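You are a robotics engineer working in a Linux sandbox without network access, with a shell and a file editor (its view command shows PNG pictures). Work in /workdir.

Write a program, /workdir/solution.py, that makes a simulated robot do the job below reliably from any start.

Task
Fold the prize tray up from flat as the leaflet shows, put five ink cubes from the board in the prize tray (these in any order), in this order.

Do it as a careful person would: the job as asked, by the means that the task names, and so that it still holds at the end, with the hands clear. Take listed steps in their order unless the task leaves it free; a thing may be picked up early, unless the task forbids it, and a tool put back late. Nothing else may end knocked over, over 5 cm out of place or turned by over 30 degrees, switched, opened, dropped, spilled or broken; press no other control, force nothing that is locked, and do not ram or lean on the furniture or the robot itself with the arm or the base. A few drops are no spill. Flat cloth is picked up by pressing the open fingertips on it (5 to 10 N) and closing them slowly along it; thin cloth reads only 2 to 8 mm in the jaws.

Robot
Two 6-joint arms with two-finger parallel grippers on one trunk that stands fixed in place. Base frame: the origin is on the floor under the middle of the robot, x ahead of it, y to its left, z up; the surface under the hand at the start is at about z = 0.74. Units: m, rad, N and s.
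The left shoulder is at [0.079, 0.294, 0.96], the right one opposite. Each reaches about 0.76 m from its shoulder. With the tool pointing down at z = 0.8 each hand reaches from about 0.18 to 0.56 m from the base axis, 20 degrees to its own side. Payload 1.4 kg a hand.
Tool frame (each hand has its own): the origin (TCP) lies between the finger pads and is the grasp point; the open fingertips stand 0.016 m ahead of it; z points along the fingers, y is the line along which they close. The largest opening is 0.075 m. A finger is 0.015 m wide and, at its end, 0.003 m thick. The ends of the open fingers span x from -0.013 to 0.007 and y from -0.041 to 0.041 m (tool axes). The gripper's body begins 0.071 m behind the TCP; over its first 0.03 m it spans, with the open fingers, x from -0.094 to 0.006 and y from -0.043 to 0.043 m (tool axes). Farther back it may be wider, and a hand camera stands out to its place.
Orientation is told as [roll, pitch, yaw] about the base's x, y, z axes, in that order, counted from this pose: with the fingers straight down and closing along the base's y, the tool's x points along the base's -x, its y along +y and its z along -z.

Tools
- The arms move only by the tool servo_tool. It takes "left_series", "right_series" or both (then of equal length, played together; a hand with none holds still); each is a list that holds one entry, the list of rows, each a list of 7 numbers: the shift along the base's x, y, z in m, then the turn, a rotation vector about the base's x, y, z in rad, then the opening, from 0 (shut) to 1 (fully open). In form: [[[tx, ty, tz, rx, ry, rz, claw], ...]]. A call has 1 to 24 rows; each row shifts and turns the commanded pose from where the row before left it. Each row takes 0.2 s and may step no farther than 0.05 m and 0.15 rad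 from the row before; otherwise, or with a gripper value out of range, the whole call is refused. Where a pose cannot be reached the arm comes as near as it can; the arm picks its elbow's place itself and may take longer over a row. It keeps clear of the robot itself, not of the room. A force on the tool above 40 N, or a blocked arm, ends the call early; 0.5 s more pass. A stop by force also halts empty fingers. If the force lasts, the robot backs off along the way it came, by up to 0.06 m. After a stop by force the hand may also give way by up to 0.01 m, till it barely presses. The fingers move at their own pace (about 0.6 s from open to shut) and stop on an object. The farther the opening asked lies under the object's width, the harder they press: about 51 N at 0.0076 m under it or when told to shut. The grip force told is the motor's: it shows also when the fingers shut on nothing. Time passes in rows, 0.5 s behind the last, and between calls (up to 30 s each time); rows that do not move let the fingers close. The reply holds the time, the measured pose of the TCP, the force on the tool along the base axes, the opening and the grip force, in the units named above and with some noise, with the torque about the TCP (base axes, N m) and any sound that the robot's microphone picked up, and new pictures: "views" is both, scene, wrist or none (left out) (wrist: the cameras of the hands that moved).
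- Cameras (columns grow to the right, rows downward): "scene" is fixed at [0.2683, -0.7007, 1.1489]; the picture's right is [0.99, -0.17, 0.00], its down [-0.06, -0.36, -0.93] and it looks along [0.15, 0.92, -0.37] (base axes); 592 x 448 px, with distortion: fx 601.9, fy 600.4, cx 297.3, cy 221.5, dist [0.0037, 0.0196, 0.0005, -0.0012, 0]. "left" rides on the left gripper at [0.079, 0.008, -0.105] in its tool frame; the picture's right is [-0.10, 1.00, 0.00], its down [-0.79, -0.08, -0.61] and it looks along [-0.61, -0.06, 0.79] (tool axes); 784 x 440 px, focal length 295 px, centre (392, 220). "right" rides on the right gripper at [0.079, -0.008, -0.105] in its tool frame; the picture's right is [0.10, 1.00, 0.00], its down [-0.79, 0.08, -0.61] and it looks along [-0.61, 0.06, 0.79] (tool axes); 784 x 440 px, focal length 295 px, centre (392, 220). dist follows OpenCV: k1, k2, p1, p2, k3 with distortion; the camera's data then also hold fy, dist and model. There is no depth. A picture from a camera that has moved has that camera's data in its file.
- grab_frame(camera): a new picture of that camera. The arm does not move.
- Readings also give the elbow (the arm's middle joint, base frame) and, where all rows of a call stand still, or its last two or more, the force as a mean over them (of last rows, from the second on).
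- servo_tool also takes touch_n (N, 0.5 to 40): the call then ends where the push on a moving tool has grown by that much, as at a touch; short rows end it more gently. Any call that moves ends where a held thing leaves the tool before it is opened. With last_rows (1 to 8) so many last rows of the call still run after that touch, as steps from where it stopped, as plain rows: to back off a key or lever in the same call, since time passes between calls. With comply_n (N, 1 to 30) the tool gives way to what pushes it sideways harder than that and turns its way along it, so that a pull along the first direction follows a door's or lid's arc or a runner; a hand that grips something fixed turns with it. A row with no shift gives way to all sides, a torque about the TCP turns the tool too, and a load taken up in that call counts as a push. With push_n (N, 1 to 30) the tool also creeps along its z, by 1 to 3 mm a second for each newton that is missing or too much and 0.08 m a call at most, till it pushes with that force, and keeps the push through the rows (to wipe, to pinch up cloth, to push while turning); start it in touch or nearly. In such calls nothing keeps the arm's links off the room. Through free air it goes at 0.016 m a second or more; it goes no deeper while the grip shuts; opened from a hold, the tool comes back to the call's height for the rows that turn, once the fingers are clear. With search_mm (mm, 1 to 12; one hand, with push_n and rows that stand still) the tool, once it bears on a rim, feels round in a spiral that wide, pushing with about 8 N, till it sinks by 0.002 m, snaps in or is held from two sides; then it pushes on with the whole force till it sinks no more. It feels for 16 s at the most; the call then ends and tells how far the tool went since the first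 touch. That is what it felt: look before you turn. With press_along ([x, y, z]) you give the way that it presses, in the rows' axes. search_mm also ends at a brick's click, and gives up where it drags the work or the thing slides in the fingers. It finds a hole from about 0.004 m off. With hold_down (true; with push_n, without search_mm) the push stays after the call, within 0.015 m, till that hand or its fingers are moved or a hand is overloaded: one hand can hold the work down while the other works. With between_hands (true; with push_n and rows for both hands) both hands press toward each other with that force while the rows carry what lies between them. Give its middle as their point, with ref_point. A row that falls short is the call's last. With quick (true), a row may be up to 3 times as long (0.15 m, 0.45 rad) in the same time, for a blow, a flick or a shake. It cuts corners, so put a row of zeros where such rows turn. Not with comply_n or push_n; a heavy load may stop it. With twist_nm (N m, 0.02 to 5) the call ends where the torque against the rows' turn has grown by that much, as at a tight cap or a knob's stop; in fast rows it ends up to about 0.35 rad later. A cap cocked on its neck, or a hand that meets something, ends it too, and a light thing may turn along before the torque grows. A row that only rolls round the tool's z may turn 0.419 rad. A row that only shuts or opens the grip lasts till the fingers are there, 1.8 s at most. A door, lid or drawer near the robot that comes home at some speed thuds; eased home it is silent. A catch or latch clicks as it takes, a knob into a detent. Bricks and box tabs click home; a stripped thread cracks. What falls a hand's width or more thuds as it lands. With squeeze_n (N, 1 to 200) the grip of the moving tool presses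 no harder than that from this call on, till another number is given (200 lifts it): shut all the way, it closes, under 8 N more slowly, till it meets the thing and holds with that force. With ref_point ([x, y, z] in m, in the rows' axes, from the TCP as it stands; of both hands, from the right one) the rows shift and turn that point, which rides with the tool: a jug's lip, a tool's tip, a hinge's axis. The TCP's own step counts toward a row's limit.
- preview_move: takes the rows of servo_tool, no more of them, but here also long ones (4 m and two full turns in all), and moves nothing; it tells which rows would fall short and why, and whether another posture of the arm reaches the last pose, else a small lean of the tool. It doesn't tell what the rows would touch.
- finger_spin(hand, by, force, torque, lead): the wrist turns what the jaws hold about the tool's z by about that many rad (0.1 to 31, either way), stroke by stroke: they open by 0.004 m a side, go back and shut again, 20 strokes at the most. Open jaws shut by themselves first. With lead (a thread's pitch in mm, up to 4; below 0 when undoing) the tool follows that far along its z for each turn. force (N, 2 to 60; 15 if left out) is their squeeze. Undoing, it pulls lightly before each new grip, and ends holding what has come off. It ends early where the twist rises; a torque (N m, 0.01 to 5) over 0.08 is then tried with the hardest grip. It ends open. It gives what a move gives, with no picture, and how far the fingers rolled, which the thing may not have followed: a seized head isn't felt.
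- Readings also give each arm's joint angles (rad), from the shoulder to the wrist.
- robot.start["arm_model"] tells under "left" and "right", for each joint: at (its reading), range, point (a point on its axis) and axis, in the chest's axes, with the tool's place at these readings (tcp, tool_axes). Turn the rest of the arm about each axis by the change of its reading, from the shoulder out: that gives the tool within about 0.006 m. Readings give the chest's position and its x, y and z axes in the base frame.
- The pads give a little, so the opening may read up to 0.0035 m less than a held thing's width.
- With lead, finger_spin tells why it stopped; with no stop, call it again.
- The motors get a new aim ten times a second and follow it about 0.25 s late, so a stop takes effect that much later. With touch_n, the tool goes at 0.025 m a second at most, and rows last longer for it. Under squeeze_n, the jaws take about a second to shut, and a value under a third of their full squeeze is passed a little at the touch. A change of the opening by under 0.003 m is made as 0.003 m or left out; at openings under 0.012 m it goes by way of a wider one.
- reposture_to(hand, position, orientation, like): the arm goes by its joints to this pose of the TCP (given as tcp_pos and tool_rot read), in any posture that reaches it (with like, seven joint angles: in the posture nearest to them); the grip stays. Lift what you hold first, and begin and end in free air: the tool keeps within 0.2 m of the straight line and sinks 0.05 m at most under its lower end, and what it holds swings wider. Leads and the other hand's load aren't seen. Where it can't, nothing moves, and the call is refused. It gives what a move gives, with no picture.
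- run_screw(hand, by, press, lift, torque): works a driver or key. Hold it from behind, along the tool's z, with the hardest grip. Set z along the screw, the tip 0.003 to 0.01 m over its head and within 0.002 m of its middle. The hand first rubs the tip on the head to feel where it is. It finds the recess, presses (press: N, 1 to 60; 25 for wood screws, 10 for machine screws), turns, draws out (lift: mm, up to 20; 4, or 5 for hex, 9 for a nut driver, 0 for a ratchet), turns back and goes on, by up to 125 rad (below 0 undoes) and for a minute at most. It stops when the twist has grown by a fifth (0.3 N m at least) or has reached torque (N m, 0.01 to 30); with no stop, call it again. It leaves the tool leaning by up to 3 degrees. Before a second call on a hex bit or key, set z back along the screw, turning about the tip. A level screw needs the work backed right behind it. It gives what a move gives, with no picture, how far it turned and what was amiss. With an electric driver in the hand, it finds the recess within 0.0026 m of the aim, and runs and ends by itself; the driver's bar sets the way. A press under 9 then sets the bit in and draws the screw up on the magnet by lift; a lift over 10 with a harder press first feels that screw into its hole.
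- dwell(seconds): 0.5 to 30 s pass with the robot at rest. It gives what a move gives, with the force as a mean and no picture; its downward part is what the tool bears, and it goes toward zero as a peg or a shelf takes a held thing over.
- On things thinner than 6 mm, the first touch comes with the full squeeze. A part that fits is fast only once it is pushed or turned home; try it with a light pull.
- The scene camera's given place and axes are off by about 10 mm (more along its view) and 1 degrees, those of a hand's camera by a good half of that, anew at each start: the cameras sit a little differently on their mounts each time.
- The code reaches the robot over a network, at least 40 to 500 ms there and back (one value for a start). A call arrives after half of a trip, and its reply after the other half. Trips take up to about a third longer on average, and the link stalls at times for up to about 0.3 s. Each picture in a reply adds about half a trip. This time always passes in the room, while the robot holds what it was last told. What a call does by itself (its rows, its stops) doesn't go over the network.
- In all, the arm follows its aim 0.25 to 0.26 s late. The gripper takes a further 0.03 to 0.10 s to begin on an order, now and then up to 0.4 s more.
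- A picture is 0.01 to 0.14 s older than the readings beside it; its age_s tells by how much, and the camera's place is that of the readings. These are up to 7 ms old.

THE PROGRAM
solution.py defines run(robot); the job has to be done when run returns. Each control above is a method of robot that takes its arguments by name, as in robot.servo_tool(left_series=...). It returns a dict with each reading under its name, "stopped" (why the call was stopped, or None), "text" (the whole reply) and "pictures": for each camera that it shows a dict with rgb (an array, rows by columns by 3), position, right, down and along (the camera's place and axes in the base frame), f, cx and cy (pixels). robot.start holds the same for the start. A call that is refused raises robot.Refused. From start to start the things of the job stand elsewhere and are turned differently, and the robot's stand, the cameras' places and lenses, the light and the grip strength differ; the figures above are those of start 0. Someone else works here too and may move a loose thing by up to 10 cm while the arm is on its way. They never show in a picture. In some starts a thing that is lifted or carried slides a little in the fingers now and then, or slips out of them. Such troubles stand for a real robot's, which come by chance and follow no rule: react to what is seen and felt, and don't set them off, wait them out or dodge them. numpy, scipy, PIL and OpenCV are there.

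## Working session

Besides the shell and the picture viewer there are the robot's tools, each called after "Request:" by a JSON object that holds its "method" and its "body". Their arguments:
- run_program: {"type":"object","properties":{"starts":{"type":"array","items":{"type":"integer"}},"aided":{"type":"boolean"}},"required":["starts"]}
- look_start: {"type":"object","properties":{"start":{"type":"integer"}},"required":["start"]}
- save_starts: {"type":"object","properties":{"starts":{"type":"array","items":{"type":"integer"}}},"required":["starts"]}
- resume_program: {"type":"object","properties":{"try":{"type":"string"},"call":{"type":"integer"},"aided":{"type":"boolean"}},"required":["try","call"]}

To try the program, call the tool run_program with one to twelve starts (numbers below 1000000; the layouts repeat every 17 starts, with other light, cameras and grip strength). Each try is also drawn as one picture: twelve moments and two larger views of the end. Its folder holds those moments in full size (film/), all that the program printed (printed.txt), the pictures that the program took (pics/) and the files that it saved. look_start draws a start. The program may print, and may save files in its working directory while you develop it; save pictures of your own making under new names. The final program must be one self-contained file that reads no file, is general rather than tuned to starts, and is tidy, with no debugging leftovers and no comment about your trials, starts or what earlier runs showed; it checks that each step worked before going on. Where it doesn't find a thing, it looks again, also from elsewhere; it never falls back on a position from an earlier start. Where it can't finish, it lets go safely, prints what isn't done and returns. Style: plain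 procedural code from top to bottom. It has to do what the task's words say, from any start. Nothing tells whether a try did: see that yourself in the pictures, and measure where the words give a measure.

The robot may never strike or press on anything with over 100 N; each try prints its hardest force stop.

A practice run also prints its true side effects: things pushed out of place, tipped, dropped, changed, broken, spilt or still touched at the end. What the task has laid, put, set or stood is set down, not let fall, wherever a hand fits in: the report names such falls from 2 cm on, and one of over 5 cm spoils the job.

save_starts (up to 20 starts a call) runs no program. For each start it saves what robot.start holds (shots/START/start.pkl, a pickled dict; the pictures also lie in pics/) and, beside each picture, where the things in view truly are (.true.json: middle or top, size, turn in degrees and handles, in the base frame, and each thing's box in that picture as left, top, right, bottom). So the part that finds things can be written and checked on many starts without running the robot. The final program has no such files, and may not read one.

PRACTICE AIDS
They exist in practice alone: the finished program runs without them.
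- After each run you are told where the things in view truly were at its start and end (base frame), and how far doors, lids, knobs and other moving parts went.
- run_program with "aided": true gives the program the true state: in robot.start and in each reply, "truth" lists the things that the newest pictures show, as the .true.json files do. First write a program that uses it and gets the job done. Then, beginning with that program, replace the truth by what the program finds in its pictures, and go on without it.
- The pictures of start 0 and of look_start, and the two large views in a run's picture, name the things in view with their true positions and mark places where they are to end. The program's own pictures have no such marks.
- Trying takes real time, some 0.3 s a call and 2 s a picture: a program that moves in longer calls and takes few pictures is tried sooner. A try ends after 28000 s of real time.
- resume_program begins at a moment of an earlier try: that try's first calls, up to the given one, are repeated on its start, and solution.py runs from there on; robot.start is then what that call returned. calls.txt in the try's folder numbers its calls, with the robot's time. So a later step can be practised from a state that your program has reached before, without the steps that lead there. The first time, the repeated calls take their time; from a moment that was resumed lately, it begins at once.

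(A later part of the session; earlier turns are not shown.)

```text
truly, parts that move: prize tray front wall turns from 90 (shut) to 0 (open) degrees: 0 at the start, 0 to 139.1 on the way, 80.3 at the end; prize tray left front ear turns from 90 (shut) to 0 (open) degrees: 0 at the start, -3.7 to 0.5 on the way, -1.3 at the end; prize tray right front ear turns from 90 (shut) to 0 (open) degrees: 0 at the start, -3.7 to 1.3 on the way, -1.3 at the end; prize tray left outer wall turns from 90 (shut) to 0 (open) degrees: 0 at the start, 0 to 0.7 on the way, 0.1 at the end; prize tray left wall top turns from 90 (shut) to 0 (open) degrees: 0 at the start, -0.1 to 0 on the way, -0.1 at the end; prize tray left inner wall turns from 90 (shut) to 0 (open) degrees: 0 at the start, 0 to 0 on the way, -0 at the end; prize tray right outer wall turns from 90 (shut) to 0 (open) degrees: -0 at the start, -0.5 to 0.5 on the way, 0.3 at the end; prize tray back wall turns from 90 (shut) to 0 (open) degrees: 0 at the start, 0 to 143.8 on the way, 80.5 at the end
Trying again, as the right hand cannot reach a place that it needs.
The right hand has trouble getting clear: the right hand cannot reach a place that it needs.
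The right hand has trouble getting clear: the right hand cannot reach a place that it needs.
Trying again, as the right hand cannot reach a place that it needs.
The right hand has trouble getting clear: the right hand cannot reach a place that it needs.
The right hand has trouble getting clear: the right hand cannot reach a place that it needs.
Trying again, as the right hand cannot reach a place that it needs.
The right hand has trouble getting clear: the right hand cannot reach a place that it needs.
The right hand has trouble getting clear: the right hand cannot reach a place that it needs.
Trying again, as the right hand cannot reach a place that it needs.
The right hand has trouble getting clear: the right hand cannot reach a place that it needs.
The right hand has trouble getting clear: the right hand cannot reach a place that it needs.
Trying again, as the right hand cannot reach a place that it needs.
The right hand has trouble getting clear: the right hand cannot reach a place that it needs.
The right hand has trouble getting clear: the right hand cannot reach a place that it needs.
Trying again, as the right hand cannot reach a place that it needs.
The right hand has trouble getting clear: the right hand cannot reach a place that it needs.
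The right hand has trouble getting clear: the right hand cannot reach a place that it needs.
Trying again, as the right hand cannot reach a place that it needs.
The right hand has trouble getting clear: the right hand cannot reach a place that it needs.
The right hand has trouble getting clear: the right hand cannot reach a place that it needs.
The tray is not folded and the ink cubes are not in it: the right hand cannot reach a place that it needs.
The right hand has trouble getting clear: the right hand cannot reach a place that it needs.
The right hand has trouble getting clear: the right hand cannot reach a place that it needs.

start 93: the program ran to its end; ended at 1311 s after 575 calls; force stops 3, the hardest at 40 N; side effects: none; picture: runs/075_start93/film.png
truly, at the start (base frame, m): prize tray middle [0.364, 0.239, 0.741], turned 111.0 degrees; ink cube middle [0.378, -0.171, 0.76], turned -103.0 degrees; prize tray inside top [0.36, 0.238, 0.742], turned 111.0 degrees; ink cube middle [0.465, -0.155, 0.76], turned -101.0 degrees; ink cube middle [0.301, -0.15, 0.76], turned -110.0 degrees; ink cube middle [0.399, -0.096, 0.76], turned -109.0 degrees; ink cube middle [0.321, -0.075, 0.76], turned -102.0 degrees; board middle [0.388, -0.134, 0.745], turned -105.0 degrees; prize tray back wall middle [0.284, 0.208, 0.741], turned to 0.0 degrees (shut 90.0, open 0.0); prize tray left back ear middle [0.329, 0.096, 0.741], turned to 0.0 degrees (shut 90.0, open 0.0); prize tray left outer wall middle [0.406, 0.129, 0.741], turned to 0.0 degrees (shut 90.0, open 0.0); leaf-stamped t-shirt middle [0.448, -0.356, 0.77], its own corners (two of the hem, then the upper outer ends) [[0.467, -0.308, 0.742], [0.462, -0.373, 0.741], [0.465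, -0.44, 0.741], [0.409, -0.294, 0.741]], the middle of its top edge [0.437, -0.409, 0.767], 21% lying open; prize tray left wall top middle [0.415, 0.106, 0.741], turned to 0.0 degrees (shut 90.0, open 0.0); prize tray left inner wall middle [0.424, 0.084, 0.741], turned to 0.0 degrees (shut 90.0, open 0.0); prize tray right back ear middle [0.242, 0.321, 0.741], turned to 0.0 degrees (shut 90.0, open 0.0); prize tray front wall middle [0.444, 0.27, 0.741], turned to 0.0 degrees (shut 90.0, open 0.0)
truly, at the end (base frame, m): prize tray middle [0.372, 0.174, 0.741], turned -92.0 degrees; ink cube middle [0.396, 0.222, 0.752], turned -92.0 degrees; prize tray inside top [0.376, 0.174, 0.742], turned -92.0 degrees; ink cube middle [0.346, 0.224, 0.752], turned -92.0 degrees; ink cube middle [0.391, 0.175, 0.752], turned -92.0 degrees; ink cube middle [0.344, 0.177, 0.752], turned -2.0 degrees; ink cube middle [0.391, 0.125, 0.752], turned 0.0 degrees; prize tray left wall top middle [0.375, 0.268, 0.785], turned to 89.5 degrees (shut 90.0, open 0.0); prize tray left front ear middle [0.339, 0.269, 0.762], turned to 89.6 degrees (shut 90.0, open 0.0); prize tray left outer wall middle [0.375, 0.27, 0.763], turned to 89.4 degrees (shut 90.0, open 0.0); prize tray left inner wall middle [0.375, 0.265, 0.763], turned to 89.5 degrees (shut 90.0, open 0.0); leaf-stamped t-shirt middle [0.448, -0.356, 0.77], its own corners (two of the hem, then the upper outer ends) [[0.467, -0.308, 0.742], [0.462, -0.373, 0.741], [0.465, -0.44, 0.741], [0.409, -0.294, 0.741]], the middle of its top edge [0.437, -0.409, 0.767], 21% lying open; prize tray front wall middle [0.309, 0.176, 0.763], turned to 90.1 degrees (shut 90.0, open 0.0); prize tray back wall middle [0.436, 0.172, 0.763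], turned to 89.4 degrees (shut 90.0, open 0.0); folded yellow t-shirt middle [0.4, -0.665, 0.771], turned -89.0 degrees; folded yellow t-shirt middle [0.41, -0.661, 0.75], turned -91.0 degrees
truly, parts that move: prize tray back wall turns from 90 (shut) to 0 (open) degrees: 0 at the start, 0 to 139.7 on the way, 89.4 at the end; prize tray left back ear turns from 90 (shut) to 0 (open) degrees: 0 at the start, -4.7 to 150 on the way, 89.5 at the end; prize tray left outer wall turns from 90 (shut) to 0 (open) degrees: 0 at the start, -0.3 to 90.5 on the way, 89.4 at the end; prize tray left wall top turns from 90 (shut) to 0 (open) degrees: 0 at the start, -1.4 to 115.5 on the way, 89.5 at the end; prize tray left inner wall turns from 90 (shut) to 0 (open) degrees: 0 at the start, -0.4 to 115.9 on the way, 89.5 at the end; prize tray right back ear turns from 90 (shut) to 0 (open) degrees: 0 at the start, -4.7 to 152 on the way, 89.5 at the end; prize tray front wall turns from 90 (shut) to 0 (open) degrees: 0 at the start, 0 to 147.5 on the way, 90.1 at the end; prize tray left front ear turns from 90 (shut) to 0 (open) degrees: 0 at the start, -23.4 to 152.1 on the way, 89.6 at the end
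The tray is folded and latched, and the five ink cubes are in it.
```

```bash
cd /workdir; ls runs | tail -30; wc -l a_base.py b_arm.py c_see.py d_fold.py e_cubes.py f_run.py dev.py
```

```text
073_start59
073_start60
073_start61
073_start63
073_start65
073_start66
073_start67
073_start75
074_start69
074_start71
074_start74
074_start76
074_start77
074_start79
074_start81
074_start83
074_start84
074_start94
075_start85
075_start87
075_start88
075_start89
075_start90
075_start91
075_start92
075_start93
075_start95
075_start96
075_start97
075_start99
  105 a_base.py
  216 b_arm.py
  421 c_see.py
  482 d_fold.py
  293 e_cubes.py
   47 f_run.py
   55 dev.py
 1619 total
```

```bash
cd /workdir; cat a_base.py b_arm.py
```

```text
"""Fold the prize tray up from its flat blank, then put the five ink cubes from the board into it.

Lengths are in metres and angles in degrees, joint angles and rotation vectors in radians. Each hand is
commanded in a frame that lies on the table (origin 'c', axes 'T'). The tray is such a frame: x runs
across it, y along it; 'side' (-1, 1) picks a long wall and 'end' (-1, 1) an end wall.
"""
import itertools

import cv2
import numpy as np
from scipy.spatial.transform import Rotation

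X, Y, UP = np.eye(3)
TABLE = dict(c=np.array([0.0, 0.0, 0.74]), T=np.eye(3))
PATIENCE = 4000  # seconds, after which the folding is given up

# The blank.
CARD = 0.0018
WALL_HINGE, WALL = 0.0633, 0.044
EAR_HINGE = 0.0934
END_HINGE, OUTER, TOP, INNER = 0.0958, 0.0441, 0.0048, 0.0428
QUARTER = np.array([[58, 187.5], [61, 140], [64.5, 140], [65.3, 149], [69, 153.3], [90, 153.3], [103.3, 128],
                    [105.7, 94.5], [107.2, 94.5]]) / 1000
OUTLINE = np.vstack([QUARTER, QUARTER[::-1] * [1, -1], QUARTER * [-1, -1], QUARTER[::-1] * [-1, 1]])
BOX = np.array([[1, 1], [1, -1], [-1, -1], [-1, 1]]) * [0.0655, 0.097]

# The ink cubes.
CUBES, CUBE_HEIGHT, LABEL, BOARD = 5, 0.02, 0.0253, 0.01

# The hands, in their tool frames.
TCP, TIP = np.zeros(3), np.array([0.0, 0.0, 0.016])
OPEN = 0.074
DOWN = np.diag([-1.0, 1.0, -1.0])
FINGER = np.array([[-45, 0, -39.5], [-7.35, 0, 16], [6, 0, 16], [6, 2.5, 16], [6, 7.07, -10.6], [8.7, 18.3, -45]]) / 1000


# ---------------------------------------------------------------- geometry

def sin(angle):
    return np.sin(np.radians(angle))


def cos(angle):
    return np.cos(np.radians(angle))


def rotation(vector):
    return Rotation.from_rotvec(vector).as_matrix()


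def rotation_vector(R):
    return Rotation.from_matrix(R).as_rotvec()


def about(axis, radians):
    K = np.array([[0, -axis[2], axis[1]], [axis[2], 0, -axis[0]], [-axis[1], axis[0], 0]])
    return np.eye(3) + np.sin(radians) * K + (1 - np.cos(radians)) * K @ K


def yawed(angle):
    return about(UP, np.radians(angle))


def heading(direction):
    return np.degrees(np.arctan2(direction[1], direction[0]))


def leaning(direction, angle):
    """The turn that swings an upright tool's fingertips toward a level direction."""
    return about(np.cross(direction, UP), np.radians(angle))


def facing(direction):
    """Axes of an upright tool whose camera looks toward a level direction."""
    return yawed(heading(direction)) @ DOWN


def nearest_rotation(M):
    U, _, V = np.linalg.svd(M)
    return U @ V


def points_along(corners, step, trim=0.0):
    """Evenly spread points on a chain of lines, and the direction of the line at each."""
    points, directions = [], []
    for a, b in zip(corners[:-1], corners[1:]):
        length = np.linalg.norm(b - a)
        n = max(1, int((length - 2 * trim) / step))
        for i in range(n):
            points.append(a + (b - a) / length * (trim + (i + 0.5) / n * (length - 2 * trim)))
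            directions.append((b - a) / length)
    return np.array(points), np.array(directions)


def solve(misfit, x, mean, spread, scale):
    """Robust least squares with a Gaussian prior. Gives the fit, its misfits and its covariance."""
    for _ in range(3):
        r = misfit(x)
        J = np.stack([(misfit(x + step) - r) / 1e-3 for step in np.diag(spread) * 1e-3], 1)
        w = 1 / (1 + (r / scale) ** 2)
        H = J.T @ (J * w[:, None]) + np.eye(len(x))
        x = x - spread * np.linalg.solve(H, J.T @ (w * r) + (x - mean) / spread)
    return x, misfit(x), np.linalg.inv(H) * np.outer(spread, spread)


# ---------------------------------------------------------------- the arms

JOINTS = [0, 1, 3, 4, 5, 6]
STIFFNESS = np.array([80.0, 80.0, 80.0, 25.0, 10.0, 10.0])
STICTION = np.radians([0.25, 0.65, 0.45, 0.28, 0.42, 0.38])
# What the readings miss: joint offsets, shift and tilt of the arm's foot, shift of the tool, sag under gravity.
ERROR_MEAN = np.radians(np.r_[np.zeros(10), -1.2, np.zeros(3), 0.05, 0.12, 0.6, 0.8])
ERROR_SPREAD = np.r_[np.radians([3, 1.5, 1.5, 4, 3, 5]), 0.01, 0.01, 0.02, np.radians([0.7, 0.7]), [0.001] * 3,
                     np.radians([0.05, 0.08, 0.2, 0.3])]


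def make_hand(robot, name):
    model = robot.start['arm_model'][name]
    axes = np.array(model['axis'])[JOINTS]
    chest = np.array(robot.start['chest position'])
    hand = dict(robot=robot, name=name, sign=1 if name == 'left' else -1, frame=TABLE,
                q0=np.array(model['at'])[JOINTS], limits=np.array(model['range'])[JOINTS],
                points=np.array(model['point'])[JOINTS] + chest, axes=axes / np.linalg.norm(axes, axis=1)[:, None],
                tcp=np.array(model['tcp']) + chest, tool=nearest_rotation(np.array(model['tool_axes']).T),
                errors=ERROR_MEAN.copy(), clicks=0, parked=False)
    hand['limits'][2, 0] = 0.3  # keep the elbow a little bent
    take_readings(hand, robot.start)
    forget_command(hand)
    hand['mount'] = find_mount(hand, robot.start['pictures'][name])
    return hand


def chain(hand, q):
    """Place and axes of the tool as the robot reads them, with a point on each joint's axis and that axis."""
    R, shift = np.eye(3), np.zeros(3)
    points, axes = np.zeros((6, 3)), np.zeros((6, 3))
    for i in range(6):
        points[i], axes[i] = R @ hand['points'][i] + shift, R @ hand['axes'][i]
        R = R @ about(hand['axes'][i], q[i] - hand['q0'][i])
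        shift = points[i] - R @ hand['points'][i]
    return R @ hand['tcp'] + shift, R @ hand['tool'], points, axes


def gravity_torques(hand, q):
    p, _, points, axes = chain(hand, q)
    centres = np.array([(points[1] + points[2]) / 2, (points[2] + points[3]) / 2, points[4], (points[5] + p) / 2])
    weights = 9.8 * np.array([1.4, 1.0, 0.7, 0.7])
    levers = [weights[k:] @ (centres[k:] - points[k + 1]) for k in range(4)]
    return np.array([lever[0] * axis[1] - lever[1] * axis[0] for lever, axis in zip(levers, axes[1:])])


def true_chain(hand, q, errors=None, frame=None):
    """The same as chain, with the arm's errors made up for, in the hand's frame."""
    errors = hand['errors'] if errors is None else errors
    frame = frame or hand['frame']
    p, R, points, axes = chain(hand, q + errors[:6] + np.r_[0, errors[14:] * gravity_torques(hand, q), 0])
    turn = frame['T'].T @ about(X, errors[9]) @ about(Y, errors[10])
    foot = hand['points'][0]
    origin = (foot + errors[6:9] - frame['c']) @ frame['T']
    return origin + turn @ (p + R @ errors[11:14] - foot), turn @ R, origin + (points - foot) @ turn.T, axes @ turn.T


def inverse(hand, forward, p, R, q):
    """Joint angles near q that bring the tool to a pose, and by how much they miss it."""
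    for _ in range(30):
        p1, R1, points, axes = forward(hand, q)
        miss = np.r_[p - p1, 0.3 * rotation_vector(R @ R1.T)]
        if np.linalg.norm(miss) < 5e-5:
            break
        J = np.vstack([np.cross(axes, p1 - points).T, 0.3 * axes.T])
        step = np.linalg.solve(J.T @ J + 5e-5 * np.eye(6), J.T @ miss)
        q = q + step * min(1, 0.4 / np.abs(step).max())
    return q, np.linalg.norm(miss)


def margin(hand, p, R, at=TIP):
    """How far the joints stay from their limits when the tool's point 'at' is at p; below zero if out of reach."""
    q, miss = inverse(hand, true_chain, p - R @ at, R, hand['q0'])
    return -1.0 if miss > 1e-3 else min((q - hand['limits'][:, 0]).min(), (hand['limits'][:, 1] - q).min())


def take_readings(hand, reply):
    name = hand['name']
    R = Rotation.from_euler('xyz', reply[name + '_tool_rot']).as_matrix() @ DOWN
    q = np.array(reply[name + '_joint angles'])[JOINTS]
    hand['q'] = inverse(hand, chain, np.array(reply[name + '_tcp_pos']), R, q)[0]
    hand['width'], hand['grip'] = reply[name + '_width'], reply[name + '_grip_force']
    hand['reply'] = reply
    hand['clicks'] += sum(line.count('click') for line in reply.get('text', '').split('\n') if line.startswith('heard'))


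def forget_command(hand):
    hand.update(aim=hand['q'].copy(), slack=np.zeros(6), load=np.zeros(6), push=np.zeros(3), opening=hand['width'])


def pose(hand, at=TIP):
    p, R = true_chain(hand, hand['q'])[:2]
    return p + R @ at, R


def plan_rows(hand, way, at, step, turn, mode):
    """Rows that lead the tool's point 'at' along a way, leading the soft joints by their friction and the wanted force.

    A stage of the way is (place, axes, opening, force); what is None or left out stays as it was.
    Mode 'free' starts from where the arm is; 'follow' does too, but keeps up the load that it bears there.
    """
    q, slack, opening, push = hand['aim'], hand['slack'], hand['opening'], hand['push']
    before, bias = q + slack + hand['load'], np.zeros(6)
    if mode == 'free':
        q, push, before = hand['q'], np.zeros(3), hand['q'] + slack
    if mode == 'follow':
        q, push, bias = hand['q'], np.zeros(3), np.clip(before - hand['q'] - slack, -0.12, 0.12)
    low, high = hand['limits'].T
    p, R = true_chain(hand, q)[:2]
    p, last = p + R @ at, chain(hand, before)
    rows, states = [], []
    for stage in way:
        p1, R1, opening1, push1 = [old if new is None else new for old, new in zip((p, R, opening, push), (*stage, *[None] * 4))]
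        spin = rotation_vector(R1 @ R.T)
        n = int(max(1, np.ceil(max(np.linalg.norm(p1 - p) / step, np.linalg.norm(spin) / turn, np.linalg.norm(push1 - push) / 3))))
        for k in np.arange(1, n + 1) / n:
            point, axes = p + k * (p1 - p), rotation(k * spin) @ R
            goal, miss = inverse(hand, true_chain, point - axes @ at, axes, q)
            if miss > 0.01 or np.abs(goal - q).max() > 0.8 or (goal < low - 0.1).any() or (goal > high + 0.1).any():
                raise ValueError('the %s hand cannot reach a place that it needs' % hand['name'])
            goal = np.clip(goal, low + 0.012, high - 0.012)
            q, slack = goal, np.clip(slack + 8 * (goal - q), -STICTION, STICTION)
            width, force = opening + k * (opening1 - opening), push + k * (push1 - push)
            points, axes = true_chain(hand, q)[2:]
            load = np.cross(axes, point - points) @ force / STIFFNESS + bias
            now = chain(hand, np.clip(q + slack + load, low + 0.005, high - 0.005))
            shift, twist = now[0] - last[0], rotation_vector(now[1] @ last[1].T)
            parts = int(max(1, np.ceil(max(np.linalg.norm(shift) / 0.048, np.linalg.norm(twist) / 0.145))))
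            rows += [[float(v) for v in (*shift / parts, *twist / parts, np.clip(width / 0.075, 0, 1))]] * parts
            states += [dict(aim=q, slack=slack, load=load, opening=width, push=force)] * parts
            last = now
        p, R, opening, push = p1, R1, opening1, push1
    return rows, states


def glide(hand, way, at=TIP, step=0.03, turn=0.1, mode=None, views=None, tag='', **options):
    """Move along a way (see plan_rows). False if the robot stopped short."""
    rows, states = plan_rows(hand, way, at, step, turn, mode)
    hand['parked'] = False
    for first in range(0, len(rows), 24):
        last = min(first + 24, len(rows))
        if views and last == len(rows):
            options['views'] = views
        reply = hand['robot'].servo_tool(**{hand['name'] + '_series': [rows[first:last]]}, **options)
        take_readings(hand, reply)
        hand.update(states[last - 1])
        log(hand, reply, tag, at, states[-1]['aim'])  # DEV
        if reply['stopped'] or 'out of reach' in reply['text']:
            forget_command(hand)
            hand['opening'] = states[last - 1]['opening']
            return False
    return True


def place(hand, p, R, opening=None, at=TIP, tries=2, **options):
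    """A short move in free air, corrected until the tool is there."""
    for _ in range(tries):
        if not glide(hand, [(p, R, opening)], at, mode='free', **options):
            return False
        p1, R1 = pose(hand, at)
        if np.linalg.norm(p1 - p) < 0.0015 and np.linalg.norm(rotation_vector(R1 @ R.T)) < 0.009:
            break
    return True


def travel(hand, p, R, opening=None, at=TIP, height=0.09, **options):
    """Rise clear of the things, cross over by the joints and come down to a pose."""
    low, high = hand['limits'].T

    def raised(q):
        point, axes = true_chain(hand, q)[:2]
        lack = max(0, height - (point + axes @ at)[2])
        return np.clip(inverse(hand, true_chain, point + lack * UP, axes, q)[0], low + 0.03, high - 0.03)

    ends = raised(hand['q']), raised(inverse(hand, true_chain, p - R @ at, R, hand['q0'])[0])
    n = int(np.abs(ends[1] - ends[0]).max() / 0.25) + 1
    poses = [true_chain(hand, raised(q))[:2] for q in np.linspace(*ends, n + 1)]
    way = [(point + axes @ at, axes, opening if i else None) for i, (point, axes) in enumerate(poses)]
    rest = [()] * (3 if 'views' in options else 1)
    return glide(hand, way[int(pose(hand, at)[0][2] > height):] + [(p, R)] + rest, at, step=0.04, turn=0.14, mode='free', **options)


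def go_near(hand, p, R, opening=None, **options):
    """Take a picture from the place nearest to p, on the way to the middle of the hand's range, that the fingertips reach."""
    frame = hand['frame']
    middle = frame['T'].T @ (np.array([0.36, 0.2 * hand['sign'], TABLE['c'][2] + p[2]]) - frame['c'])
    for point in np.linspace(p, middle, 11):
        if (frame['c'] + frame['T'] @ point)[0] > 0.27 and margin(hand, point, R) > 0.08:
            return travel(hand, point, R, opening, views='wrist', **options)
    return False


def upright_for(hand, p, direction):
    """Of the two upright postures whose jaws close along a direction, the easier one to take."""
    now = pose(hand)[1]
    return max((facing(s * np.cross(UP, direction)) for s in (1, -1)),
               key=lambda R: min(0.6, margin(hand, p, R)) - 0.03 * np.linalg.norm(rotation_vector(R @ now.T)))


def let_go(hand, opening):
    """Take the load off where the hand has got to, then open the jaws."""
    glide(hand, [(*pose(hand), None, 0 * UP), ()])
    glide(hand, [(None, None, opening), (), ()], squeeze_n=200)


def withdraw(hand):
    """Let go of whatever is touched and rise clear of it."""
    let_go(hand, min(OPEN, hand['width'] + 0.025))
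    p = pose(hand)[0]
    glide(hand, [(np.r_[p[:2], max(p[2], 0.1)],)], mode='free', tag='away')


def park(hand):
    frame, hand['frame'] = hand['frame'], TABLE
    hand['parked'] = travel(hand, np.array([0.3, 0.4 * hand['sign'], 0.18]), DOWN, OPEN, height=0.14, squeeze_n=200)
    hand['frame'] = frame
```

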